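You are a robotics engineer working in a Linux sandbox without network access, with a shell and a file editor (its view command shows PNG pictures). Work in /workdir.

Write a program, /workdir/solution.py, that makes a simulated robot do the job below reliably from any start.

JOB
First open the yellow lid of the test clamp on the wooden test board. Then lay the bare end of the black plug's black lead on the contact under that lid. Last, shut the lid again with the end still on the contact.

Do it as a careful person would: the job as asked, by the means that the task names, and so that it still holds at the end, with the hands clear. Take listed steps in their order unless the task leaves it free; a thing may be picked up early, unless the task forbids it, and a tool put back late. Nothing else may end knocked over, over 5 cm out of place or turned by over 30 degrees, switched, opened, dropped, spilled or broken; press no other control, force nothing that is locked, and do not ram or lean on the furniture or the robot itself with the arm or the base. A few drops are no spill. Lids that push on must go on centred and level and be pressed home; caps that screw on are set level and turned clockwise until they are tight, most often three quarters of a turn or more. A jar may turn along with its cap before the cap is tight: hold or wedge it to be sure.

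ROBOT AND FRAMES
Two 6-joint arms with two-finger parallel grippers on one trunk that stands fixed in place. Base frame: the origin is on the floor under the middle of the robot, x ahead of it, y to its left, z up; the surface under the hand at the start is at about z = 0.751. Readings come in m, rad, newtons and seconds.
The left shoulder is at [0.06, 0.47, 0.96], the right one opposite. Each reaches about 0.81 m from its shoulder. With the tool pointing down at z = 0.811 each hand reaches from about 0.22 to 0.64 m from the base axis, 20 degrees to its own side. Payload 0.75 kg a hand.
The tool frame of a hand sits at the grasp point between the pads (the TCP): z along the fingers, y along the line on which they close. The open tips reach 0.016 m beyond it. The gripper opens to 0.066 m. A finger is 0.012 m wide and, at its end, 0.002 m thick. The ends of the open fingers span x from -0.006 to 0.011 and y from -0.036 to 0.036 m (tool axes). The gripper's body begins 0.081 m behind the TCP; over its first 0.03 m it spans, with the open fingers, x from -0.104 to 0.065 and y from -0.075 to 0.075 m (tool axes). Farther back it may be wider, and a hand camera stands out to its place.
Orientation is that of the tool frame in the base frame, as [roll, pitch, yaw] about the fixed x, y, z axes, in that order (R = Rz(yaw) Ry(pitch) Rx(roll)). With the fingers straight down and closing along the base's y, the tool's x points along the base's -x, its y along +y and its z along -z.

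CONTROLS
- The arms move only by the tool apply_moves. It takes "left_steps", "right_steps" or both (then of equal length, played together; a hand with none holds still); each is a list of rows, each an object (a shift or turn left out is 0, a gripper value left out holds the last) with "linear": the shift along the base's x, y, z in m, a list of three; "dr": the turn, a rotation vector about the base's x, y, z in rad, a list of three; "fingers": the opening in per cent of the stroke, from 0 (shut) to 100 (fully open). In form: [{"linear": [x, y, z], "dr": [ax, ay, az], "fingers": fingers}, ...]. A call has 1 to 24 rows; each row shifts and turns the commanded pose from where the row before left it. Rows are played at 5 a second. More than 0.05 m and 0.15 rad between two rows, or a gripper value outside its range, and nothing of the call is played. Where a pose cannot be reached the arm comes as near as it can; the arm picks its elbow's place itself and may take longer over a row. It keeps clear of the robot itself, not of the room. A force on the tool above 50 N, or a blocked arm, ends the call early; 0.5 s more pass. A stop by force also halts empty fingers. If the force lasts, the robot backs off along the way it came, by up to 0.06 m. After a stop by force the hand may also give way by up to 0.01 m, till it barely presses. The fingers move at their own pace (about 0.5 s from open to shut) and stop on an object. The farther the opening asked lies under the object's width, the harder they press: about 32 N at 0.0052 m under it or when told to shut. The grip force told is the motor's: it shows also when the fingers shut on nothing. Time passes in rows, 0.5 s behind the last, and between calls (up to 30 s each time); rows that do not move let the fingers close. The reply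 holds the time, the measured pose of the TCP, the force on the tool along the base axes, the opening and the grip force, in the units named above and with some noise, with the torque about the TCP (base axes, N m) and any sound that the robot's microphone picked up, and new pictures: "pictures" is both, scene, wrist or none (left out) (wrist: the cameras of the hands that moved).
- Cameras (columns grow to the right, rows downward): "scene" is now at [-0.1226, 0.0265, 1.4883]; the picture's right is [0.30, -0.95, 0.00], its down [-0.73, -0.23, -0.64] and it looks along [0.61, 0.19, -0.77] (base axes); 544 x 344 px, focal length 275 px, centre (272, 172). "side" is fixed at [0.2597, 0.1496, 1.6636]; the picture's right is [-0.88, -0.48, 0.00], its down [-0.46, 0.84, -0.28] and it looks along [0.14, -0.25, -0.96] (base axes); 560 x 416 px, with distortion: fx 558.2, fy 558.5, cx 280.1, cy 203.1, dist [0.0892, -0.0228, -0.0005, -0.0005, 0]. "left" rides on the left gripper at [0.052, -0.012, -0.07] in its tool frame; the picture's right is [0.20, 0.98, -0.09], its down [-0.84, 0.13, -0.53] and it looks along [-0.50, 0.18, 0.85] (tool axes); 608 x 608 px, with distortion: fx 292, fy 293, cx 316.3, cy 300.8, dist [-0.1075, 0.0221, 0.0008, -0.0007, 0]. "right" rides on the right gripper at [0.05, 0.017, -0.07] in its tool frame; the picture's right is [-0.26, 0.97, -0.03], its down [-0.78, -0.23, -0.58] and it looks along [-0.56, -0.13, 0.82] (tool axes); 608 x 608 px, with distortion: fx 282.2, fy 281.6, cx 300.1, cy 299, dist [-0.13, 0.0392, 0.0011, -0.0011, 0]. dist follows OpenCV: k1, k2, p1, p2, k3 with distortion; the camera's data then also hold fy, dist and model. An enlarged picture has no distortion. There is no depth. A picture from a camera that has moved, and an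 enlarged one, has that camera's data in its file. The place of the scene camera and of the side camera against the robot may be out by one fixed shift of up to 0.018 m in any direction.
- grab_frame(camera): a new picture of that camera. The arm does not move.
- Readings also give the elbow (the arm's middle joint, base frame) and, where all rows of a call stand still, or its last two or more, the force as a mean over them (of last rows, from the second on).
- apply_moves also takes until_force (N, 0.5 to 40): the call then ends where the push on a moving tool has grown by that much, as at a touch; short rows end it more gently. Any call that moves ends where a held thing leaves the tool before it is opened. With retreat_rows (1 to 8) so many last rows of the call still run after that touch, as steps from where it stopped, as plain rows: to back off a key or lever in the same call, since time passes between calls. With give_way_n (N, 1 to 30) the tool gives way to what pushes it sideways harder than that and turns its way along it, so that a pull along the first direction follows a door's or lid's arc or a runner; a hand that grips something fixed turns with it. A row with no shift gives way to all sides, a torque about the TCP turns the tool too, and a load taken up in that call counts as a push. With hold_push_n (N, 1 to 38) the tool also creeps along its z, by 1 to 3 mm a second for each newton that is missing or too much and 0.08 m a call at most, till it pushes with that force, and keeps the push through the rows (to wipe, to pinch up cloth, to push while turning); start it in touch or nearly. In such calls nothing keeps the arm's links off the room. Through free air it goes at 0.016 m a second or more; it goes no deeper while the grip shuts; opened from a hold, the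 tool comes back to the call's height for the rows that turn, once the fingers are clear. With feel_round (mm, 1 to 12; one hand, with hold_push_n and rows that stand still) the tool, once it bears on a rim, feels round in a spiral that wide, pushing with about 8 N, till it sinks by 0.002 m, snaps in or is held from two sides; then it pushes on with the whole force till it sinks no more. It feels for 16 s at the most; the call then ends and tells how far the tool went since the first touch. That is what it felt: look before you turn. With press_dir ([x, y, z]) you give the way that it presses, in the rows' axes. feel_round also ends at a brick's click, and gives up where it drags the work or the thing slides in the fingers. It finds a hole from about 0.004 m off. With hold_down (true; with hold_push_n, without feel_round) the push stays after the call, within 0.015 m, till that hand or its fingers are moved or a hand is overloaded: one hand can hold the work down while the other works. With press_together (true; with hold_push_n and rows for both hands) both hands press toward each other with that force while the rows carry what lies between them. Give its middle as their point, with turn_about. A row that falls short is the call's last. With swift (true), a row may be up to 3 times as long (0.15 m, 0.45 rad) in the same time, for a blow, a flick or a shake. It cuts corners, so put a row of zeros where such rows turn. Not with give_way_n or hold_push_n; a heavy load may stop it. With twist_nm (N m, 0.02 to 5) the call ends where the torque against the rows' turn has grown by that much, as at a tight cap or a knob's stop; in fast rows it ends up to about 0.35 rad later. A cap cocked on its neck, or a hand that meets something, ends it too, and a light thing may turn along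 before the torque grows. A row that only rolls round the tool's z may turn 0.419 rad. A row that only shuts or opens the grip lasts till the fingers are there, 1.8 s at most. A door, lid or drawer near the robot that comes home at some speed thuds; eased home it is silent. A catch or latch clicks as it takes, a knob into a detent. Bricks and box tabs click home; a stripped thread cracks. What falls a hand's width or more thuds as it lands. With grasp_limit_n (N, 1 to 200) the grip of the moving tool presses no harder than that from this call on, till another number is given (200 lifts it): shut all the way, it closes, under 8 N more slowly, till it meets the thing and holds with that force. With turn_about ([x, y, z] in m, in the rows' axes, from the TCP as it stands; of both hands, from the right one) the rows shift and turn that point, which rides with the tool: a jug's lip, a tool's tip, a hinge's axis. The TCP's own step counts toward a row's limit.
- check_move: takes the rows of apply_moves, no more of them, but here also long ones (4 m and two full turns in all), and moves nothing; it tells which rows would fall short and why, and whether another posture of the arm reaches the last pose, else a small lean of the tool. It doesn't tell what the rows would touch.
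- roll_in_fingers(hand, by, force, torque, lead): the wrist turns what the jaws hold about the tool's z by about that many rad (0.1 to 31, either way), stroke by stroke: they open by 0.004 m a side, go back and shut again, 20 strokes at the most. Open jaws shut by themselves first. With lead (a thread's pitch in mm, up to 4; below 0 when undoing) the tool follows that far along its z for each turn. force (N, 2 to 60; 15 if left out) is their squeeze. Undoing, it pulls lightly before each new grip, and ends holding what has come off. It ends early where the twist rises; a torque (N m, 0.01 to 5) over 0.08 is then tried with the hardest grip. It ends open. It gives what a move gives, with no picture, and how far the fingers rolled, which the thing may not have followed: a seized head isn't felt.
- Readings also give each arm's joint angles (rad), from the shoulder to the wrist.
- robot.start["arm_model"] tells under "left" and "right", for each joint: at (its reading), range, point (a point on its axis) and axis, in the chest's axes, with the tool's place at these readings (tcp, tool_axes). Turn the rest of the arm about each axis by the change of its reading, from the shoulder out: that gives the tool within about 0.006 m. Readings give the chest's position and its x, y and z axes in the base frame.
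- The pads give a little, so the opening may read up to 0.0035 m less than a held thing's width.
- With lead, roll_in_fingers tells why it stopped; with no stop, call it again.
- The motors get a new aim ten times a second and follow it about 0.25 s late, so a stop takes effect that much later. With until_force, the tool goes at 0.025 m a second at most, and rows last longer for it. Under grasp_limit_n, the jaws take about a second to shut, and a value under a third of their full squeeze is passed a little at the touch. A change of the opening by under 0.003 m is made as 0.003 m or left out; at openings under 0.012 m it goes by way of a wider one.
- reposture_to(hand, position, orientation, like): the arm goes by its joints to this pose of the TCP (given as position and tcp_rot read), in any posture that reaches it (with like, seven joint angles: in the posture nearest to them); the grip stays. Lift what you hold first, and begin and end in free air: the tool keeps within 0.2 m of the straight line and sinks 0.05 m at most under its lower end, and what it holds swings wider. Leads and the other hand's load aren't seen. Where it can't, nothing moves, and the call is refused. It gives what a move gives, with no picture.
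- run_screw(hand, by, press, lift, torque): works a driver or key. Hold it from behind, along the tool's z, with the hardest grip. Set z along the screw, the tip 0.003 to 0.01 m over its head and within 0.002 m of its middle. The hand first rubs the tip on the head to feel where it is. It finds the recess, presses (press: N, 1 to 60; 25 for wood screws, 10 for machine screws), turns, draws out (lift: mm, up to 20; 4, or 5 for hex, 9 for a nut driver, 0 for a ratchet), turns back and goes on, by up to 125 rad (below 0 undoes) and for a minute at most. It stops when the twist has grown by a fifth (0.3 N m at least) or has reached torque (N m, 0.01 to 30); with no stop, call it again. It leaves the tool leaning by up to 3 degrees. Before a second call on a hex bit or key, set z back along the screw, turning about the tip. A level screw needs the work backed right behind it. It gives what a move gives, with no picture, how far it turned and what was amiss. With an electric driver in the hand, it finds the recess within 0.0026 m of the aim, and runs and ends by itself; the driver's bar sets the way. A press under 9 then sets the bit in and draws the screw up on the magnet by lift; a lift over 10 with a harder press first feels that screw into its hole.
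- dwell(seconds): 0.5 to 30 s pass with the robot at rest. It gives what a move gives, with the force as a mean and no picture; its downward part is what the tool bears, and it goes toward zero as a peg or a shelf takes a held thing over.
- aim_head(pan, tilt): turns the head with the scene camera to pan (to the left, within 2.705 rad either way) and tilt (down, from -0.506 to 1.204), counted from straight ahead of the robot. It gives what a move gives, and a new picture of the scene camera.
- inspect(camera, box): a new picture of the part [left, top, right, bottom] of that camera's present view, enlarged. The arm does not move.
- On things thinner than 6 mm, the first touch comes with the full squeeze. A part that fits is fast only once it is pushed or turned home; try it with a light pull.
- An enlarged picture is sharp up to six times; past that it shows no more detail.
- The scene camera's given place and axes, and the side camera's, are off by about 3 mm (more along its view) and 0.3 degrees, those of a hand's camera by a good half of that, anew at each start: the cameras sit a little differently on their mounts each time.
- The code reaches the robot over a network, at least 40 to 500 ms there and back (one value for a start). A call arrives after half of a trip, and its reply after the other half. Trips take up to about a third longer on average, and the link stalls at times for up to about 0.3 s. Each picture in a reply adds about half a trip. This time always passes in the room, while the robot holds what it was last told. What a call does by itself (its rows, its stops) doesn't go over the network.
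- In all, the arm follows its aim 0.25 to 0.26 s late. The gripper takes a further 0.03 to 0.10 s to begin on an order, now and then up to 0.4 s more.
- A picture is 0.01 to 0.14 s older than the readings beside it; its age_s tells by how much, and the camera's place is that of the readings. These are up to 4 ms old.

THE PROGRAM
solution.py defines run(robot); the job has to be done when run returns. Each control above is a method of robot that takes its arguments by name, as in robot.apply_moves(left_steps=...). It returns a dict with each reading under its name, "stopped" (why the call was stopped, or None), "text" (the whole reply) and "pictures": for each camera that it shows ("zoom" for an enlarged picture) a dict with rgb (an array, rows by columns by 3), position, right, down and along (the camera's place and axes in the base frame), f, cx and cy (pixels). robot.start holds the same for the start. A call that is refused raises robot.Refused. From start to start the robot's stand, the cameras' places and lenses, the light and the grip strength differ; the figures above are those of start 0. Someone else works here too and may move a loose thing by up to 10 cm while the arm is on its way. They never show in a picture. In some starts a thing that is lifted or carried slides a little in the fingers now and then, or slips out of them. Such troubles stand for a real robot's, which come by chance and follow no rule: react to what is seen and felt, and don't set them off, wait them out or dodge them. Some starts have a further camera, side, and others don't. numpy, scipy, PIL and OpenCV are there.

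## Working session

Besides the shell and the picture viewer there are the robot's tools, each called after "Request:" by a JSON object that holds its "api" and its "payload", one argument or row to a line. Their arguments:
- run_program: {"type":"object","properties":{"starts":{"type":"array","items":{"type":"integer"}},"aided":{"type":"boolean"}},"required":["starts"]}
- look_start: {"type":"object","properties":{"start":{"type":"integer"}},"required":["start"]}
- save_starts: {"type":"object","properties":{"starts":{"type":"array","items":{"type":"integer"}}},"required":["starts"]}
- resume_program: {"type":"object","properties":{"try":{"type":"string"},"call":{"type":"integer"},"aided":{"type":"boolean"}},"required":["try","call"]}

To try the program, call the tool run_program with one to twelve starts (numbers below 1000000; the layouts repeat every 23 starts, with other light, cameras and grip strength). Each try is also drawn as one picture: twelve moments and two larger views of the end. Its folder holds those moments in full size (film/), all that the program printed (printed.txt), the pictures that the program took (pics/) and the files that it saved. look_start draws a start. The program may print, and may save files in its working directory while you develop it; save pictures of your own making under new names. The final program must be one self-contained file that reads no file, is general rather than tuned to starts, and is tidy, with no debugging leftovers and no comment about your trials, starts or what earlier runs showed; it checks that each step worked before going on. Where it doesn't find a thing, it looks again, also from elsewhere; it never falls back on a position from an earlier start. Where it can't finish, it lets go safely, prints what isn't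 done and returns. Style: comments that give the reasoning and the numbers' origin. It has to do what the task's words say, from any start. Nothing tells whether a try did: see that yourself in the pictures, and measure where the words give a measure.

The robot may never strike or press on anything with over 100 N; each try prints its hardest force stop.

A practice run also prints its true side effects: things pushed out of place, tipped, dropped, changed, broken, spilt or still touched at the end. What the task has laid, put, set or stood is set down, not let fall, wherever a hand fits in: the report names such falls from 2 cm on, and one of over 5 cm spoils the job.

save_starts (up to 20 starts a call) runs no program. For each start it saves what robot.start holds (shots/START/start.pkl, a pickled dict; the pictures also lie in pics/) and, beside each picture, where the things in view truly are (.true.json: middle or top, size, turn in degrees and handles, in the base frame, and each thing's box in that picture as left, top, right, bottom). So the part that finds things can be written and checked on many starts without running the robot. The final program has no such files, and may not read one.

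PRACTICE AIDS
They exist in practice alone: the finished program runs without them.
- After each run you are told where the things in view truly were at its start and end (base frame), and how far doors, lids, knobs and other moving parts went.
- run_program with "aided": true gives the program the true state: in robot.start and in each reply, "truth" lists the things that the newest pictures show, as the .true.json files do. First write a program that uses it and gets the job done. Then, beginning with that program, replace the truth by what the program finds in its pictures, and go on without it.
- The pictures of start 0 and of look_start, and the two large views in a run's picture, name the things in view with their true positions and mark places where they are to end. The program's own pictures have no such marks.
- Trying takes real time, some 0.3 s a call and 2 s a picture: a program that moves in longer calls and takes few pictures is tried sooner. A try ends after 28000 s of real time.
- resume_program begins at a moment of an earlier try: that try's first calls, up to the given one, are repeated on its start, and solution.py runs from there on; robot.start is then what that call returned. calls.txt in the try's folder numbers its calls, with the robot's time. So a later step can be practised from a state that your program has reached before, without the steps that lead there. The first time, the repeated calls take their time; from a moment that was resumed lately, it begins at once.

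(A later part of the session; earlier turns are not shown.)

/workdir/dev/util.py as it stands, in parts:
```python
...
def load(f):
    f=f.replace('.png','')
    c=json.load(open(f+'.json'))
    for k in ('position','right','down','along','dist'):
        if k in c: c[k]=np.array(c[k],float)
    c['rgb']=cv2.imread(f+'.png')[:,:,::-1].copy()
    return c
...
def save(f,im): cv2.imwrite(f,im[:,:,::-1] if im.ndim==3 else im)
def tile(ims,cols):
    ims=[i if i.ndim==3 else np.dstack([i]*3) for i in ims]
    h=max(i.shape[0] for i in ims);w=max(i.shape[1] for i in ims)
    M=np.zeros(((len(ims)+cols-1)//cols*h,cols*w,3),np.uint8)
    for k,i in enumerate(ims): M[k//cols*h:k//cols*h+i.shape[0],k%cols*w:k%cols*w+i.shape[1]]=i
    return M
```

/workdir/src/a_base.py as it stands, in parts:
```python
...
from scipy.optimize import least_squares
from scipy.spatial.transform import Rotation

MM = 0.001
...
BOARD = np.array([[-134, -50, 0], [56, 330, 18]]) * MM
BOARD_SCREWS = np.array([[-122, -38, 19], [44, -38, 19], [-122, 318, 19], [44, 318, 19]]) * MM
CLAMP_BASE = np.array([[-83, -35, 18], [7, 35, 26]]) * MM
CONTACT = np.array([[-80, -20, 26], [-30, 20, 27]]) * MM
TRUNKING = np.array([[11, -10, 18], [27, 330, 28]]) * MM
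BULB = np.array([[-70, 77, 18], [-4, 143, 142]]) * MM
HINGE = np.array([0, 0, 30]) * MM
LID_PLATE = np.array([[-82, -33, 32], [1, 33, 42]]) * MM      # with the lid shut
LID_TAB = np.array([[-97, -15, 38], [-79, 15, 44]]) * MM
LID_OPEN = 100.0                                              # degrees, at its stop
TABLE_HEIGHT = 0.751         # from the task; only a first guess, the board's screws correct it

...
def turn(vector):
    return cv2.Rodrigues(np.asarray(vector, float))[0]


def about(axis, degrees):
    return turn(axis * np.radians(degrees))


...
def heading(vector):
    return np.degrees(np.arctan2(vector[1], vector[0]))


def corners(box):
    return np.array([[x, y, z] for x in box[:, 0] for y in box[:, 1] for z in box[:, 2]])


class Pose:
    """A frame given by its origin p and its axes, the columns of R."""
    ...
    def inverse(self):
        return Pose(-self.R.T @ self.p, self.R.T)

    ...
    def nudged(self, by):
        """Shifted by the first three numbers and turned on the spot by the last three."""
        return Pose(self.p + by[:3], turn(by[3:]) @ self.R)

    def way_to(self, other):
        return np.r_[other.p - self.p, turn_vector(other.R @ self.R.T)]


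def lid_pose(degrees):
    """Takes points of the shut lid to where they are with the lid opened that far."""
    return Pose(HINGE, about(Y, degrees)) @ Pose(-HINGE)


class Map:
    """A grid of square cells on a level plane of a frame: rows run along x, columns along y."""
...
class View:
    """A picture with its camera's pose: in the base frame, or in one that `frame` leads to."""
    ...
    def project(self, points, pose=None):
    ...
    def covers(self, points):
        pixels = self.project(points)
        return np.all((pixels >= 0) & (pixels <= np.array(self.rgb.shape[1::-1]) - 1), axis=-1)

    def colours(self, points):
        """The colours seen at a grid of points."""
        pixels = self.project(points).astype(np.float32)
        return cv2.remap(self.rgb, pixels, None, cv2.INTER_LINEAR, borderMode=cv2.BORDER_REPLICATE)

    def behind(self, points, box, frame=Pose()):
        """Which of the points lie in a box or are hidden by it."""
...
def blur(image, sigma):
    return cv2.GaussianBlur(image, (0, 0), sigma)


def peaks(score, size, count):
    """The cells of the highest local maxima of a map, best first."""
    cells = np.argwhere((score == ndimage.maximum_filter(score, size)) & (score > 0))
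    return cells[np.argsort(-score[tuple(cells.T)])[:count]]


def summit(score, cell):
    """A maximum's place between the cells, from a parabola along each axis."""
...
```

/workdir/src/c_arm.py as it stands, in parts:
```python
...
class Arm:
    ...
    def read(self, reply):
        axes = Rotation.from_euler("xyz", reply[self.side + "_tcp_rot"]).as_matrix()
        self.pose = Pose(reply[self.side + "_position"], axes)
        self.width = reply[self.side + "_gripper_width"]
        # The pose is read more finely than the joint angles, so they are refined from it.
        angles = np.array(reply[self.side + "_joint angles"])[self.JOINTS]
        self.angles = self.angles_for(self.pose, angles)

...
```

View /workdir/dev/m1.png

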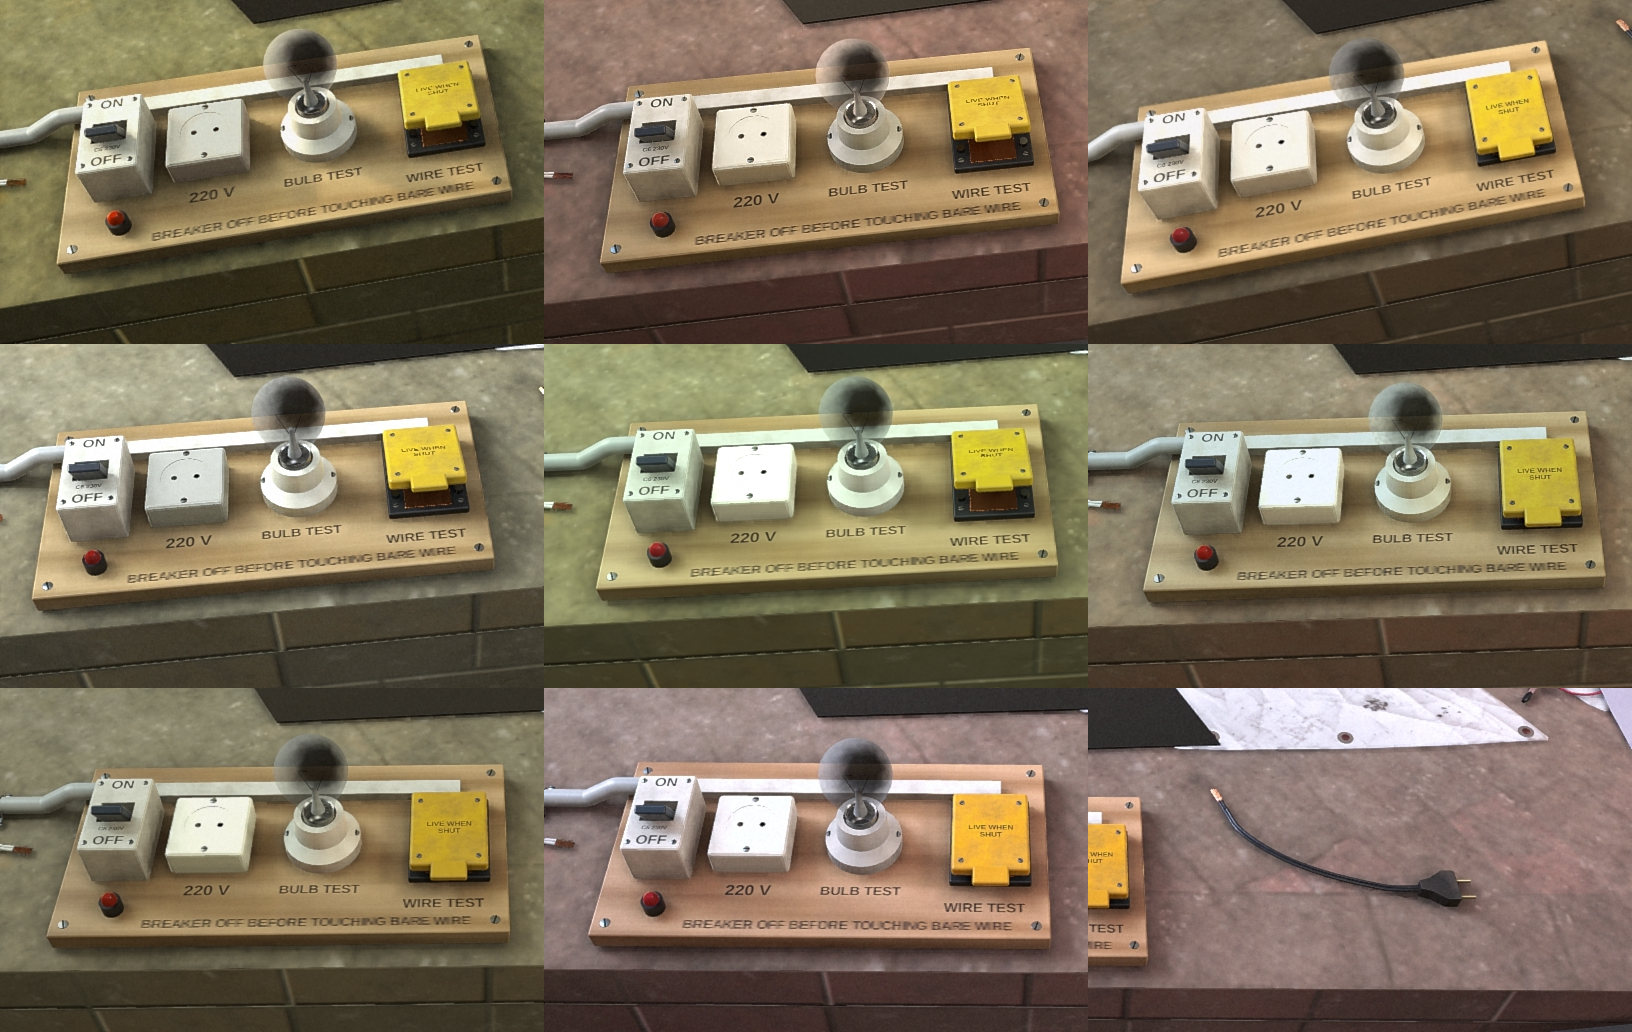

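View /workdir/dev/m2.png

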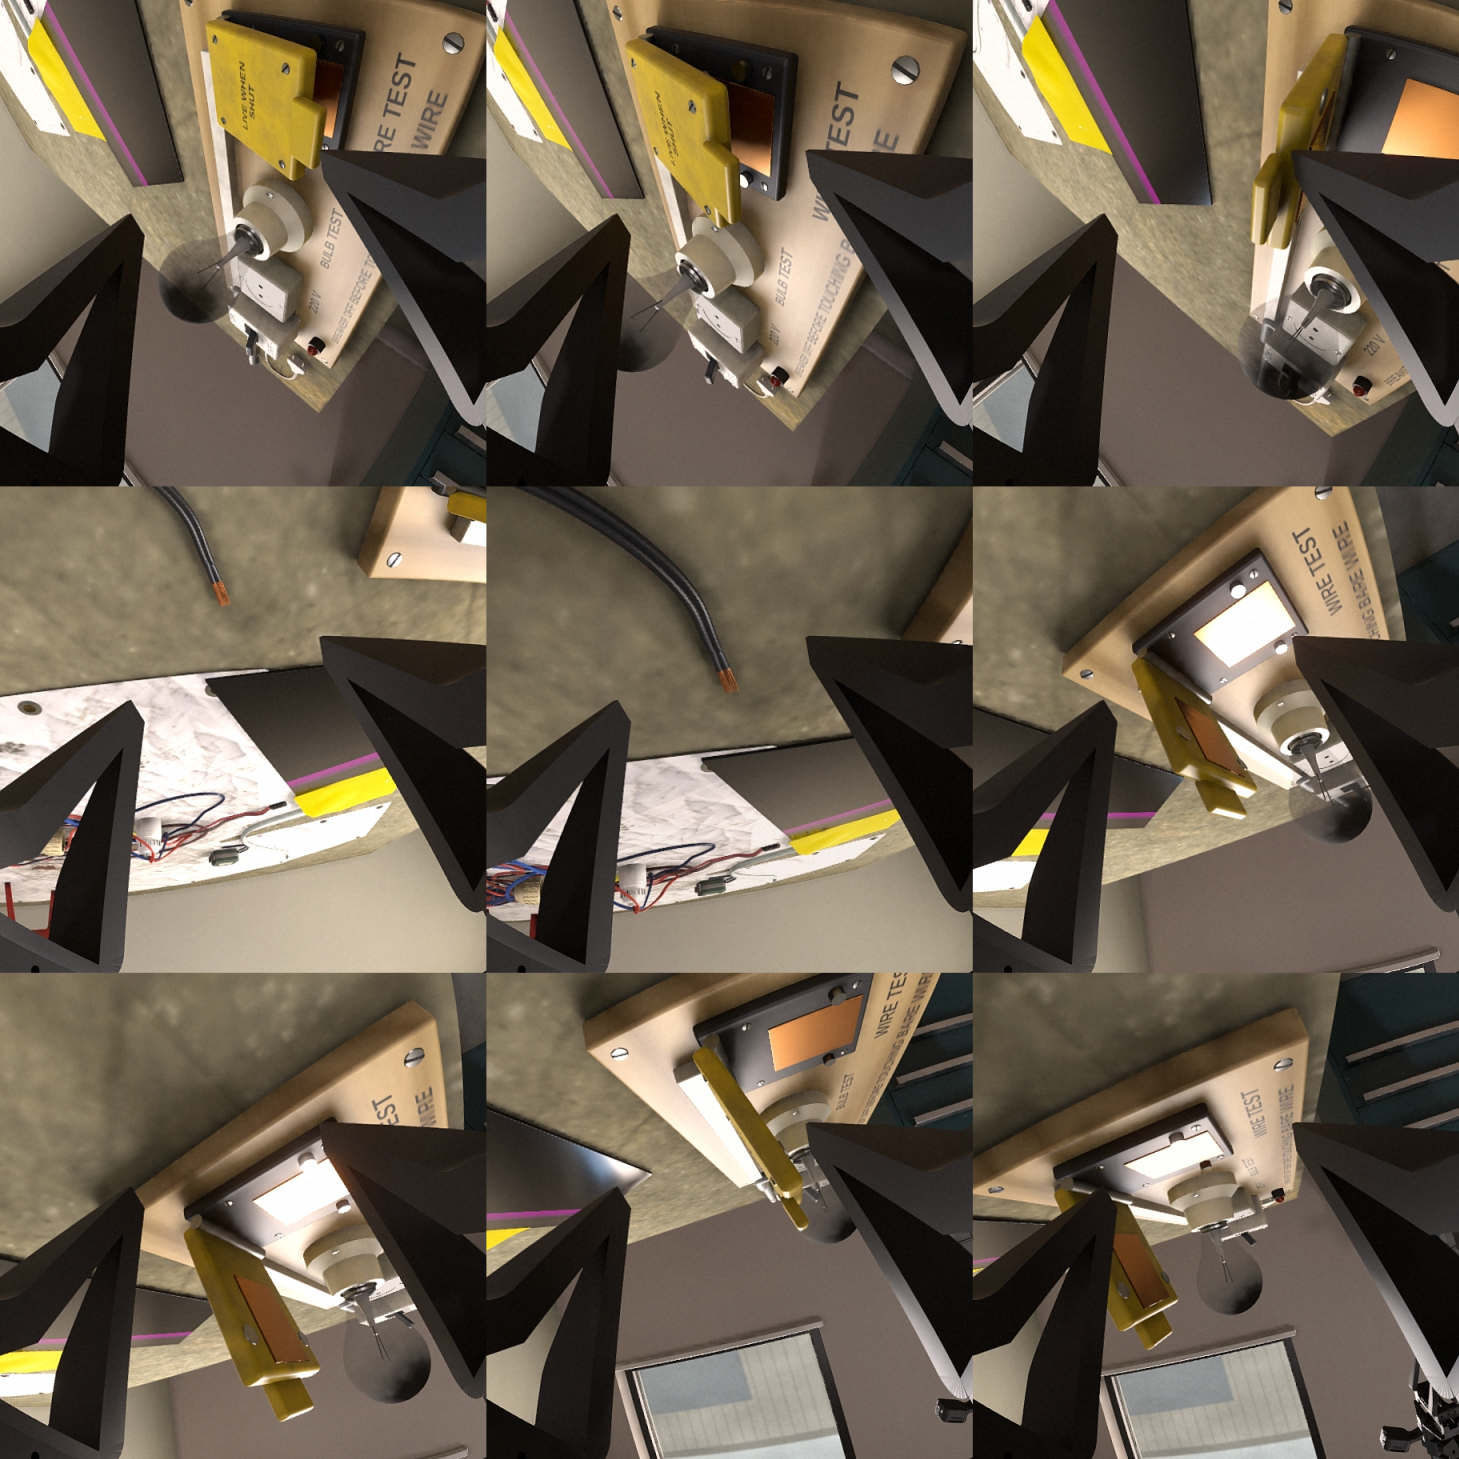

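```bash
cd /workdir; cat > src/b_vision.py <<'E'
# ---------------------------------------------------------------------------------- seeing

def yellowness(rgb):
    """About 0.6 to 0.8 on the lid, lit or shaded, and under 0.45 on wood."""
    return (rgb[..., :2].min(-1) - rgb[..., 2]) / (rgb.max(-1) + 15)


def ring_mean(image, inner, outer):
    """The mean over a ring round each cell; the radii are in cells."""
    distance = np.hypot(*(np.indices((2 * int(outer) + 1,) * 2) - int(outer)))
    ring = ((distance >= inner) & (distance <= outer)).astype(np.float32)
    return cv2.filter2D(image, -1, ring / ring.sum())


def yellow_spots(view):
    """Places within the arms' reach that show a yellow patch of the lid's size, best first."""
    plane = Map((0.2, 0.75), (-0.5, 0.5), TABLE_HEIGHT + LID_PLATE[1, 2], 3 * MM)
    rgb = view.colours(plane.points)
    yellow = yellowness(rgb) * np.sqrt(rgb[..., 0] / 255) * view.covers(plane.points)
    yellow = yellow.astype(np.float32)
    score = ring_mean(yellow, 0, 10) - ring_mean(yellow, 17, 22)
    return plane.point(peaks(score, 25, 4))


def screw_score(view, plane):
    """High where a grey spot 8 mm across is ringed by even, warm-coloured wood."""
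    rgb = view.colours(plane.points)
    warmth, mm = rgb[..., 0] - rgb[..., 2], MM / plane.cell
    wood = ring_mean(warmth, 6 * mm, 9 * mm)
    uneven = np.sqrt(np.maximum(ring_mean(warmth ** 2, 6 * mm, 9 * mm) - wood ** 2, 0))
    score = (wood - uneven - ring_mean(warmth, 0, 4 * mm)) / (np.abs(wood) + 15)
    return score * view.covers(plane.points)


def place_board(view, lid):
    """The board's rough frame from corner screws that go with a lid seen at `lid`, or None."""
    plane = Map((-0.3, 0.3), (-0.12, 0.4), TABLE_HEIGHT + BOARD_SCREWS[0, 2], MM,
                Pose(lid * [1, 1, 0]))
    score = screw_score(view, plane)
    cells = peaks(score, 9, 25)
    # As complex numbers, a turn and a change of scale (from the unknown height) are one factor.
    spots, worth = plane.point(cells) @ [1, 1j, 0], score[tuple(cells.T)]
    screws, middle = BOARD_SCREWS @ [1, 1j, 0], LID_PLATE.mean(0) @ [1, 1j, 0]
    best, frame = 0, None
    for first, second in ((0, 1), (0, 2), (1, 2)):
        for here in spots:
            for there in spots:
                factor = (there - here) / (screws[second] - screws[first])
                origin = here - factor * screws[first]
                off_lid = abs(origin + factor * middle - lid @ [1, 1j, 0])
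                if abs(abs(factor) - 1) > 0.08 or off_lid > 35 * MM:
                    continue
                fits = (np.abs(spots[:, None] - origin - factor * screws) < 4 * MM).any(1)
                # The breaker can hide one of the four screws.
                if fits.sum() >= 3 and worth[fits].sum() > best:
                    best = worth[fits].sum()
                    frame = Pose([origin.real, origin.imag, TABLE_HEIGHT],
                                 turn(Z * np.angle(factor)))
                    frame.p = view.pose.p + (frame.p - view.pose.p) / abs(factor)
    return frame


def refine_board(views):
    """The nudge of the scene camera that puts the board's screws where the views show them."""
    sightings = []
    for view in views:
        for screw in BOARD_SCREWS:
            plane = Map((-0.015, 0.015), (-0.015, 0.015), 0, 0.5 * MM, Pose(screw))
            score = screw_score(view, plane)[20:41, 20:41]
            for cell in peaks(score, 21, 1):
                if score[tuple(cell)] > 0.3:
                    sightings.append((view, screw,
                                      view.project(plane.point(summit(score, cell) + 20))))
    if len({tuple(screw) for _, screw, _ in sightings}) < 3:
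        return None

    def misfit(nudge):
        errors = [(view.project(screw, view.pose.nudged(nudge)) - pixel) / 0.5
                  for view, screw, pixel in sightings]
        # The board is level, and the camera's own tilt is known to 0.3 degrees.
        return np.r_[np.ravel(errors), nudge[3:5] / np.radians(0.3)]

    return least_squares(misfit, np.zeros(6), loss="soft_l1", x_scale=MM).x


def lid_angle(view):
    """The opening in degrees at which the lid's outline best encloses yellow, and how well."""
    yellow = yellowness(view.rgb)
    # Summed inside an outline, this band-passed picture gives the contrast across that outline.
    rim = blur(yellow, 1.0) - blur(yellow, 3.0)
    angles = np.arange(-6, LID_OPEN + 8, 0.5)
    scores = np.zeros(len(angles))
    for index, angle in enumerate(angles):
        inside = np.zeros(yellow.shape, np.uint8)
        for box in (LID_PLATE, LID_TAB):
            # Half a millimetre comes off all round for the rounded edges.
            points = lid_pose(angle)(corners(box + [[0.5 * MM], [-0.5 * MM]]))
            outline = cv2.convexHull(np.round(view.project(points) * 16).astype(np.int32))
            cv2.fillConvexPoly(inside, outline, 1, shift=4)
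        length = np.count_nonzero(inside - cv2.erode(inside, None))
        scores[index] = rim[inside > 0].sum() / max(length, 100)
    best = int(np.argmax(ndimage.gaussian_filter1d(scores, 1)))
    return angles[best], scores[best]


def detail(rgb):
    """Lettering and grain without the light and the colour cast, which differ between cameras."""
    level = np.log(rgb.mean(-1) + 20)
    return blur(level, 1.0) - blur(level, 5.0)


def match_patches(view, reference, lid, reach):
    """Look for patches of the scene camera's `reference` up to `reach` from where `view` should
    show them. Both are flattened onto the table, the board and the lid, so that they look alike.
    Returns the patches' places, their pixels in `view` and the quality of each match.
    """
    cell, half = 0.6 * MM, 16                     # 20 mm patches hold two or three letters
    margin = int(reach / cell)
    solids = [(box, Pose()) for box in (BOARD, CLAMP_BASE, TRUNKING, BULB)]
    solids += [(box, lid_pose(lid)) for box in (LID_PLATE, LID_TAB)]
    table = np.array([[-0.15, -0.3, 0], [0.2, 0.05, 0]])
    tops = [(table, Pose(), 20), (np.minimum(BOARD, 0.2), Pose(), 9)]
    if lid < 30:
        tops.append((LID_PLATE, lid_pose(lid), 9))
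    places, pixels, quality = [], [], []
    for box, frame, spacing in tops:
        edge = np.array([[-1], [1]]) * (margin + 4) * cell
        plane = Map(*(box[:, :2] + edge).T, box[1, 2], cell, frame)
        wanted, seen = detail(reference.colours(plane.points)), detail(view.colours(plane.points))
        # Only patches with detail in two directions fix a point.
        grain = cv2.cornerMinEigenVal(wanted, 2 * half - 7)
        border = margin + half
        cells = np.mgrid[border:plane.shape[0] - border:spacing,
                         border:plane.shape[1] - border:spacing].reshape(2, -1).T
        points = plane.point(cells)
        usable = grain[tuple(cells.T)] > 2e-5
        for camera in (view, reference):
            usable &= camera.covers(points)
            for solid in solids:
                usable &= ~camera.behind(points, *solid)
        for (row, column), point in zip(cells[usable], points[usable]):
            score = cv2.matchTemplate(
                seen[row - border:row + border + 1, column - border:column + border + 1],
                wanted[row - half:row + half + 1, column - half:column + half + 1],
                cv2.TM_CCOEFF_NORMED)
            best = np.array(np.unravel_index(np.argmax(score), score.shape))
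            if score.max() > 0.55 and 0 < best.min() and best.max() < 2 * margin:
                places.append(point)
                pixels.append(plane.point(summit(score, best) - margin + [row, column]))
                quality.append(score.max())
    return np.array(places), view.project(np.reshape(pixels, (-1, 3))), np.array(quality)


def locate_camera(view, reference, lid):
    """Correct a hand camera's pose in the board's frame; returns how many patches agree on it."""
    doubt = np.r_[[10 * MM] * 3, [np.radians(3)] * 3]       # how far off the readings may be
    chance = np.random.default_rng(0)
    start, nudge = view.pose, np.zeros(6)
    for reach, tolerance in ((36 * MM, 5.0), (10 * MM, 2.5), (4 * MM, 1.5)):
        places, pixels, quality = match_patches(view, reference, lid, reach)
        if len(places) < 6:
            return 0

        def errors(scaled):
            return view.project(places, start.nudged(scaled * doubt)) - pixels

        # Fingers, glare and like letters give false matches: let triples of them vote first.
        now = errors(nudge)
        slopes = np.stack([(errors(nudge + 0.01 * step) - now) / 0.01 for step in np.eye(6)], -1)
        best, agree = -1, None
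        for _ in range(400):
            triple = chance.choice(len(places), 3, replace=False)
            slope = slopes[triple].reshape(6, 6)
            step = -np.linalg.solve(slope.T @ slope + np.eye(6), slope.T @ now[triple].ravel())
            near = np.linalg.norm(now + slopes @ step, axis=1) < tolerance
            if np.abs(nudge + step).max() < 4 and quality[near].sum() > best:
                best, agree = quality[near].sum(), near
        if agree is None:
            return 0
        nudge = least_squares(lambda scaled: np.r_[errors(scaled)[agree].ravel(), scaled],
                              nudge, loss="soft_l1").x
        view.pose = start.nudged(nudge * doubt)
    view.dbg = (places, pixels, agree)
    return int(agree.sum())


E
cat > dev/build.sh <<'E'
cd /workdir; cat src/a_base.py src/b_vision.py src/c_arm.py > dev/core.py
E
sh dev/build.sh; cat > dev/t2.py <<'E'
import sys,time;sys.path.insert(0,'dev')
from util import save,tile,pickle
from core import *
np.set_printoptions(linewidth=200,suppress=True,precision=1)
for s in (1,2,3,5,7,9,33,38):
    D=pickle.load(open(f'runs/006_start{s}/d.pkl','rb'));T=D['T']
    Bt=Pose(np.array(T['test clamp lid']['pivot'])-HINGE,about(Z,T['test clamp contact']['yaw']+90))
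    sp=yellow_spots(View(D['wide']))
    B=place_board(View(D['board']),sp[0])
    vs=[View(D[k],B.inverse()) for k in('board','clamp')]
    n=refine_board(vs);B=View(D['board']).pose@vs[0].pose.nudged(n).inverse()
    ref=View(D['clamp'],B.inverse());lid,q=lid_angle(ref)
    print(s,Bt.inverse()(sp[0])*1000,Bt.way_to(B)*np.r_[[1000]*3,[57.3]*3],lid,T['test clamp lid']['now'],round(q,2))
    ims=[]
    for h in D['hand']:
        v=View(h['pic'],B.inverse());p0=v.pose;t=time.time();n=locate_camera(v,ref,lid)
        tool=B.inverse()@Pose(h['p'],h['R'])@Pose(h['tip']);true=v.pose@p0.inverse()@tool
        print('   ',n,(Bt.inverse()@B@tool).way_to(true)*np.r_[[1000]*3,[57.3]*3],round(time.time()-t,1))
        im=h['pic']['rgb'].copy()
        if n:
            for p,a in zip(*v.dbg[1:]): cv2.circle(im,tuple(p.round().astype(int)),2,(0,255,0) if a else (255,0,0),-1)
        for box in (BOARD,CLAMP_BASE,CONTACT,TRUNKING):
            c=corners(box)
            for a,b in((1,3),(3,7),(7,5),(5,1)):
                cv2.polylines(im,[(v.project(np.linspace(c[a],c[b],20))*16).astype(np.int32)],False,(0,255,255),1,cv2.LINE_AA,4)
        ims.append(im)
    save(f'dev/o{s}.png',cv2.resize(tile(ims,3),None,fx=.8,fy=.8,interpolation=cv2.INTER_AREA))
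E
python3 dev/t2.py
```

```text
1 [-23.9  -7.5  42. ] [ 6.2 -8.7  7.7  0.  -0.1 -0.4] 15.0 14.6 0.17
    342 [ 0.5 -9.2 -1.3  3.3  3.  -3.1] 2.0
    360 [  1.4 -10.5  -1.4   3.1   2.9  -3.6] 1.9
    19 [ 11.3 -12.1 -16.3   7.4   1.7  -0.2] 1.3
    97 [-2.  -4.6  3.3  4.5  1.6 -2.9] 1.0
    56 [-1.7 -5.7  3.4  3.8  1.2 -3.7] 1.0
    252 [ 2.3 -3.6  4.8  4.3  1.6 -3.4] 2.0
    144 [ 3.7 -3.6  5.1  3.8  1.2 -4.1] 2.0
    52 [ 9.2 -7.1 12.3  4.2  2.2 -3.5] 1.3
    135 [12.6 -6.2  6.9  2.9  1.4 -4.7] 2.0
2 [-29.2 -11.5  52. ] [ 6.5 -7.2  5.7 -0.1  0.   0.6] 19.0 18.6 0.19
    370 [ 6.4  7.6  3.8  2.5 -1.  -3. ] 1.8
    400 [ 6.7  9.1  4.   2.8 -1.2 -2.7] 1.7
    63 [ 6.   3.1  1.1  3.  -0.7 -3.1] 1.3
    111 [ 0.6  0.3 -1.3 -0.4  1.1 -3.4] 1.0
    65 [ 0.2  1.1 -1.7 -0.5  1.1 -3.2] 0.9
    259 [-2.6  3.  -4.  -0.8  1.9 -2.7] 2.2
    116 [-3.4  5.  -4.2 -1.2  1.9 -2.6] 2.1
    152 [-7.3  8.1 -2.1  0.3  3.2 -0.4] 1.6
    157 [-6.2 12.8  0.7  1.2  3.  -0.3] 2.0
3 [-37.4   7.6  35. ] [-3.5  8.3  6.3  0.1 -0.   0.2] 0.5 -0.0 0.19
    381 [ 0.9 -5.  -0.3 -0.9 -0.1  0.4] 2.1
    396 [ 1.  -5.4 -0.2 -1.  -0.1  0.3] 2.0
    106 [ 0.8 -4.6  0.6 -0.6  0.   0.5] 1.8
    138 [-2.6 -3.   1.9 -0.1  0.1  0.7] 1.2
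    90 [-2.5 -3.4  2.1 -0.1  0.1  0.7] 1.1
    293 [ 0.6 -3.8  0.   0.4 -0.6  0.7] 1.8
    161 [ 0.9 -3.4 -0.2  0.5 -0.7  0.7] 2.0
    292 [ 1.8 -3.1  0.5  0.4 -0.9  0.5] 1.8
    229 [ 2.5 -3.  -0.2  0.2 -1.1  0.4] 1.7
5 [-30.9   7.5  45. ] [-0.2  8.5  9.6  0.2  0.1 -0. ] 14.0 13.7 0.21
    297 [  8.2 -12.3  -0.5  -1.3  -0.2  -1.2] 1.7
    303 [  9.6 -11.7   0.8  -1.2  -0.5  -1.3] 1.6
    30 [  4.5 -13.7   0.2  -1.4   0.8  -0.4] 1.5
    78 [-2.7 -4.3  0.3 -0.4  1.5  0.1] 1.0
    54 [-2.2 -4.8  0.6 -0.3  1.6  0.2] 1.0
    175 [-0.9 -5.3 -0.7  0.5  1.   0.7] 1.9
    71 [-1.8 -4.3  2.4  0.1  1.6  0.6] 1.6
    105 [-0.7 -2.6  2.   1.1  0.3  1. ] 1.1
    81 [ 2.6 -3.6  4.4  0.7  1.1  1.2] 1.5
7 [-26.8  -4.9  51. ] [ 2.6 -5.3 11.8  0.  -0.   0.1] 16.5 16.0 0.24
    347 [-5.5  7.1  4.9 -3.4 -2.9  5.3] 1.4
    378 [-6.7  7.3  4.2 -3.4 -2.6  5.5] 1.2
    56 [-4.   5.3  4.4 -3.1 -3.3  5.2] 1.5
    70 [-6.1  1.8  4.5 -3.6 -2.8  5.1] 1.0
    53 [-6.2  2.7  4.1 -3.1 -2.5  5.5] 1.0
    196 [-1.7 -0.3 -1.1 -1.9 -4.4  4.8] 1.9
    99 [-3.  -0.1  1.3 -2.2 -3.7  5.2] 1.7
    115 [-3.8 -0.6 -7.3 -2.  -4.8  4. ] 1.3
    235 [-5.4 -5.1 -4.2 -2.7 -4.   4.4] 1.8
9 [-43.5 -11.3  44. ] [-3.9 -9.3  9.1 -0.1 -0.1 -0.6] 0.5 -0.0 0.23
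    347 [-13.1   6.5   0.3   2.4   1.2   1.1] 2.0
    380 [-14.3   5.5  -0.9   2.2   1.6   1. ] 1.8
    81 [-11.2   8.    2.9   2.5   0.9   1.3] 1.4
    73 [-3.2  3.2  5.5  1.2 -1.3 -1.1] 0.8
    54 [-3.4  3.8  5.4  1.5 -1.3 -0.9] 0.7
    271 [-0.7 -0.1  1.7  0.8 -1.2 -1.7] 1.6
    164 [-0.8 -0.   1.6  0.6 -1.5 -1.8] 2.0
    227 [-1.2 -2.6 -3.1 -0.9  0.1 -1.9] 1.3
    240 [-3.3 -4.2 -4.5 -1.5 -0.  -1.9] 1.5
33 [-45.2   0.1  46. ] [-1.4  1.2  5.8  0.  -0.   0.2] 1.0 -0.0 0.19
    323 [ 1.7 -5.  -2.2  2.7  2.4 -2.9] 1.8
    359 [ 2.6 -5.5 -2.3  2.6  2.1 -3.2] 1.5
    112 [ 2.1 -6.2  0.5  3.7  2.7 -2.5] 1.5
    92 [-2.8 -2.8  0.2  3.1  1.2 -3.3] 1.0
    49 [-1.9 -3.3 -0.2  3.3  1.2 -3.5] 0.9
    363 [ 1.4 -1.3  0.8  2.9  1.5 -3.4] 2.1
    199 [ 2.3 -1.1  0.7  3.   1.  -3.8] 1.9
    244 [ 6.2 -2.   3.4  2.6  1.4 -3.5] 1.6
    213 [ 8.7 -1.8  1.4  2.   1.3 -3.9] 1.8
38 [-43.4   1.5  42. ] [-1.4  0.8  7.5  0.4 -0.1  0.1] 0.5 -0.0 0.22
    350 [ 8.9  3.3  0.3  0.1 -2.7 -0. ] 2.1
    386 [ 9.3  3.8  0.4  0.3 -2.6  0.3] 1.7
    98 [ 7.8  2.7  0.5 -0.1 -1.9 -0.2] 1.5
    82 [ 2.  -3.4 -3.  -2.4 -0.2 -0.9] 1.0
    47 [ 1.3 -2.9 -1.9 -2.5  0.  -0.5] 0.9
    293 [ 1.  -3.8 -9.2 -2.9 -0.3 -0.6] 2.2
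    134 [ 0.2 -3.1 -8.2 -2.9  0.1 -0.3] 1.9
    241 [-6.5  3.1 -9.8 -2.   1.8  1.1] 1.8
    194 [-6.8  3.6 -7.4 -1.3  1.4  1.4] 1.8
```

View /workdir/dev/o1.png

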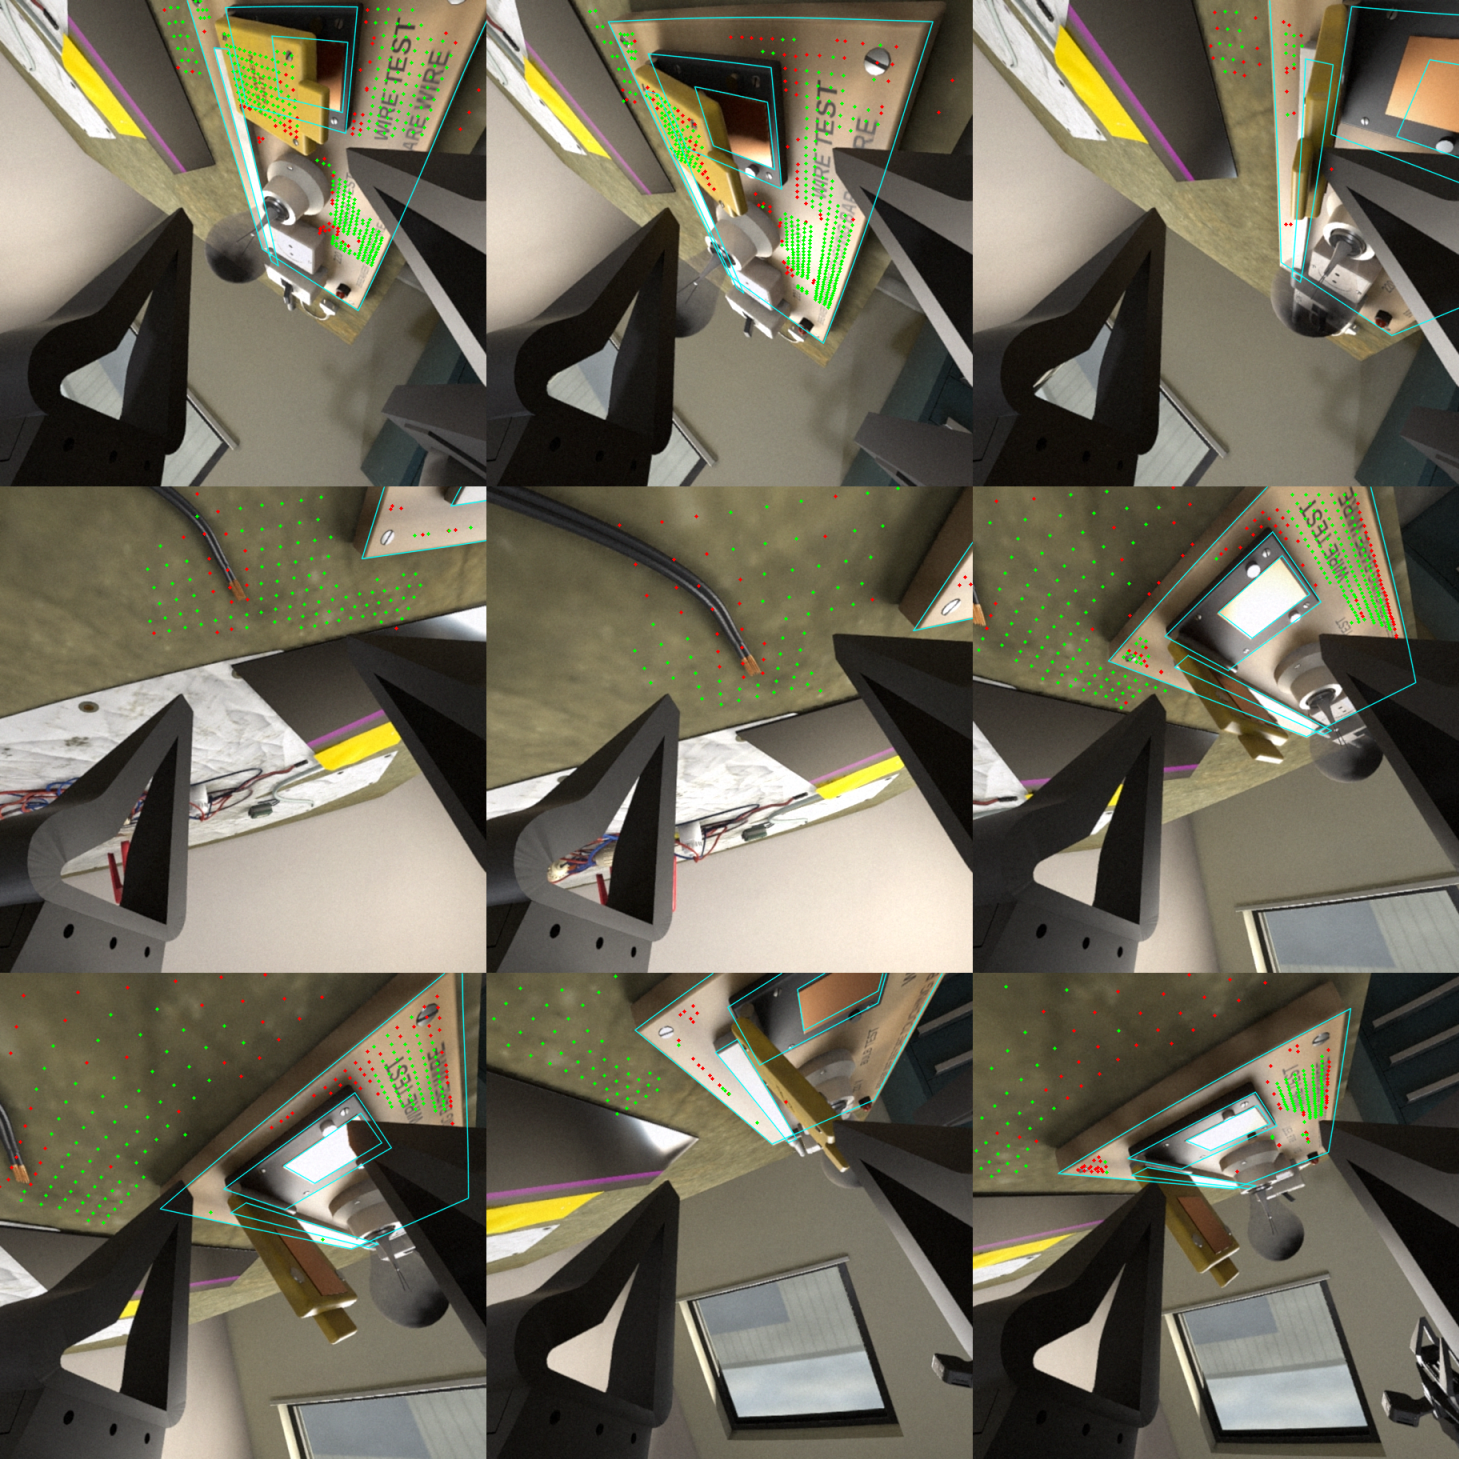

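```bash
cd /workdir; cat >> src/b_vision.py <<'E'
def walk(mask, start):
    """Each cell's distance from `start` along paths that stay inside the mask, in cells."""
    cells = np.argwhere(mask)
    tree = cKDTree(cells)
    graph = tree.sparse_distance_matrix(tree, 2.3, output_type="coo_matrix").tocsr()
    return cells, dijkstra(graph, indices=tree.query(start)[1])


def find_lead(view):
    """The black lead lying on the table, as points 2 mm apart from where its insulation ends to
    the plug; None if it doesn't show."""
    plane = Map(*LEAD_AREA[:, :2].T, LEAD_RADIUS, MM)
    # In the red channel the insulation is dark while copper, even in shade, is not.
    red = blur(view.colours(plane.points)[..., 0], 1.0)
    # The median ignores things as small as the plug, but keeps the large black sign panel.
    around = cv2.medianBlur(red.astype(np.uint8), 71).astype(np.float32)
    free = view.covers(plane.points) & ~view.behind(plane.points, BOARD + [[-3 * MM], [3 * MM]])
    for level in (0.62, 0.72, 0.52, 0.8):         # glints break the line up, shadows widen it
        dark = ((red < level * around) & free).astype(np.uint8)
        dark = cv2.morphologyEx(dark, cv2.MORPH_CLOSE, np.ones((3, 3), np.uint8))
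        count, labels, stats, _ = cv2.connectedComponentsWithStats(dark)
        for label in range(1, count):
            if not 1500 < stats[label, cv2.CC_STAT_AREA] < 6000:
                continue
            mask = ndimage.binary_fill_holes(labels == label)
            depth = ndimage.distance_transform_edt(mask)
            cells, far = walk(mask, np.unravel_index(np.argmax(depth), depth.shape))
            # The plug is 34 mm across, and the insulation ends about 250 mm from its middle.
            cord = np.count_nonzero(far > 50) / max(far.max() - 50, 1)
            view.dbg = (level, depth.max(), far.max(), cord)
            if 10 < depth.max() < 26 and 215 < far.max() < 290 and cord < 13:
                back = far.max() - far
                return plane.point([cells[np.abs(back - step) < 2].mean(0)
                                    for step in np.arange(0, far.max() - 20, 2)])
    return None


E
python3 - <<'E'
p='/workdir/src/a_base.py';s=open(p).read()
s=s.replace("from scipy.spatial.transform","from scipy.sparse.csgraph import dijkstra\nfrom scipy.spatial import cKDTree\nfrom scipy.spatial.transform")
s=s.replace("TABLE_HEIGHT =","LEAD_AREA = np.array([[-170, -500, 0], [220, -20, 0]]) * MM   # the table beside the clamp\nLEAD_RADIUS = 2 * MM\nTABLE_HEIGHT =")
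open(p,'w').write(s)
E
sh dev/build.sh; cat > dev/t3.py <<'E'
import sys,time;sys.path.insert(0,'dev')
from util import save,tile,pickle
from core import *
np.set_printoptions(linewidth=200,suppress=True,precision=1)
ims=[]
for s in (1,2,3,5,7,9,33,38):
    D=pickle.load(open(f'runs/006_start{s}/d.pkl','rb'));T=D['T']
    Bt=Pose(np.array(T['test clamp lid']['pivot'])-HINGE,about(Z,T['test clamp contact']['yaw']+90))
    sp=yellow_spots(View(D['wide']))
    B=place_board(View(D['board']),sp[0])
    vs=[View(D[k],B.inverse()) for k in('board','clamp')]
    n=refine_board(vs);B=View(D['board']).pose@vs[0].pose.nudged(n).inverse()
    v=View(D['table'],B.inverse());t=time.time();l=find_lead(v)
    print(s,np.array(v.dbg),l[0]*1000,round(heading(l[0]-l[8])),l[-1]*1000,Bt.inverse()(T['black lead end']['centre'])*1000,Bt.inverse()(T['black plug']['centre'])*1000,round(time.time()-t,1))
    if s in(2,5,9,38):
        h=View(D['hand'][4]['pic'],B.inverse());locate_camera(h,View(D['clamp'],B.inverse()),90)
        pl=Map((.0,.1),(-.18,-.11),.002,.00016)
        for w in(v,h):
            im=w.colours(pl.points).astype(np.uint8)
            for p in l[:40:5]: cv2.circle(im,tuple(((p-pl.origin)[1::-1]/pl.cell).astype(int)),2,(0,255,0),-1)
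            ims.append(im)
save('dev/m1.png',tile(ims,4))
E
python3 dev/t3.py
```

```text
1 [  0.7  18.4 248.5   9.4] [  58.2 -136.9    2. ] 42 [ -46.5 -339.1    2. ] [  68.4 -133.9    2. ] [ -50.9 -340.5    7. ] 0.1
2 [  0.7  18.4 249.9  10.5] [  63.7 -133.9    2. ] 19 [ -47.5 -339.2    2. ] [  69.7 -133.2    2. ] [ -46.  -341.2    7. ] 0.1
3 [  0.6  16.1 221.3   8.7] [  36.  -142.4    2. ] 37 [ -50.2 -336.2    2. ] [  69.3 -133.4    2. ] [ -47.9 -340.7    7. ] 0.1
5 [  0.7  18.8 248.6  10. ] [  63.9 -136.3    2. ] 17 [ -46.9 -339.7    2. ] [  68.7 -132.2    1. ] [ -47.9 -340.2    7. ] 0.1
7 [  0.6  17.1 217.3   9.2] [  35.5 -146.8    2. ] 28 [ -47. -337.    2.] [  69.7 -132.6    2. ] [ -46.1 -341.8    7. ] 0.1
9 [  0.6  18.4 217.5   8.9] [  32.3 -147.3    2. ] 35 [ -44.6 -336.7    2. ] [  68.1 -133.6    2. ] [ -50.3 -340.1    7. ] 0.1
33 [  0.6  16.5 245.1   8.4] [  63.7 -134.7    2. ] 20 [ -49.4 -334.9    2. ] [  68.9 -133.5    2. ] [ -48.4 -341.5    7. ] 0.1
38 [  0.6  16.5 216.7   8. ] [  37.  -148.2    2. ] 21 [ -47.9 -337.7    2. ] [  68.3 -133.6    2. ] [ -48.6 -341.     7. ] 0.1
```

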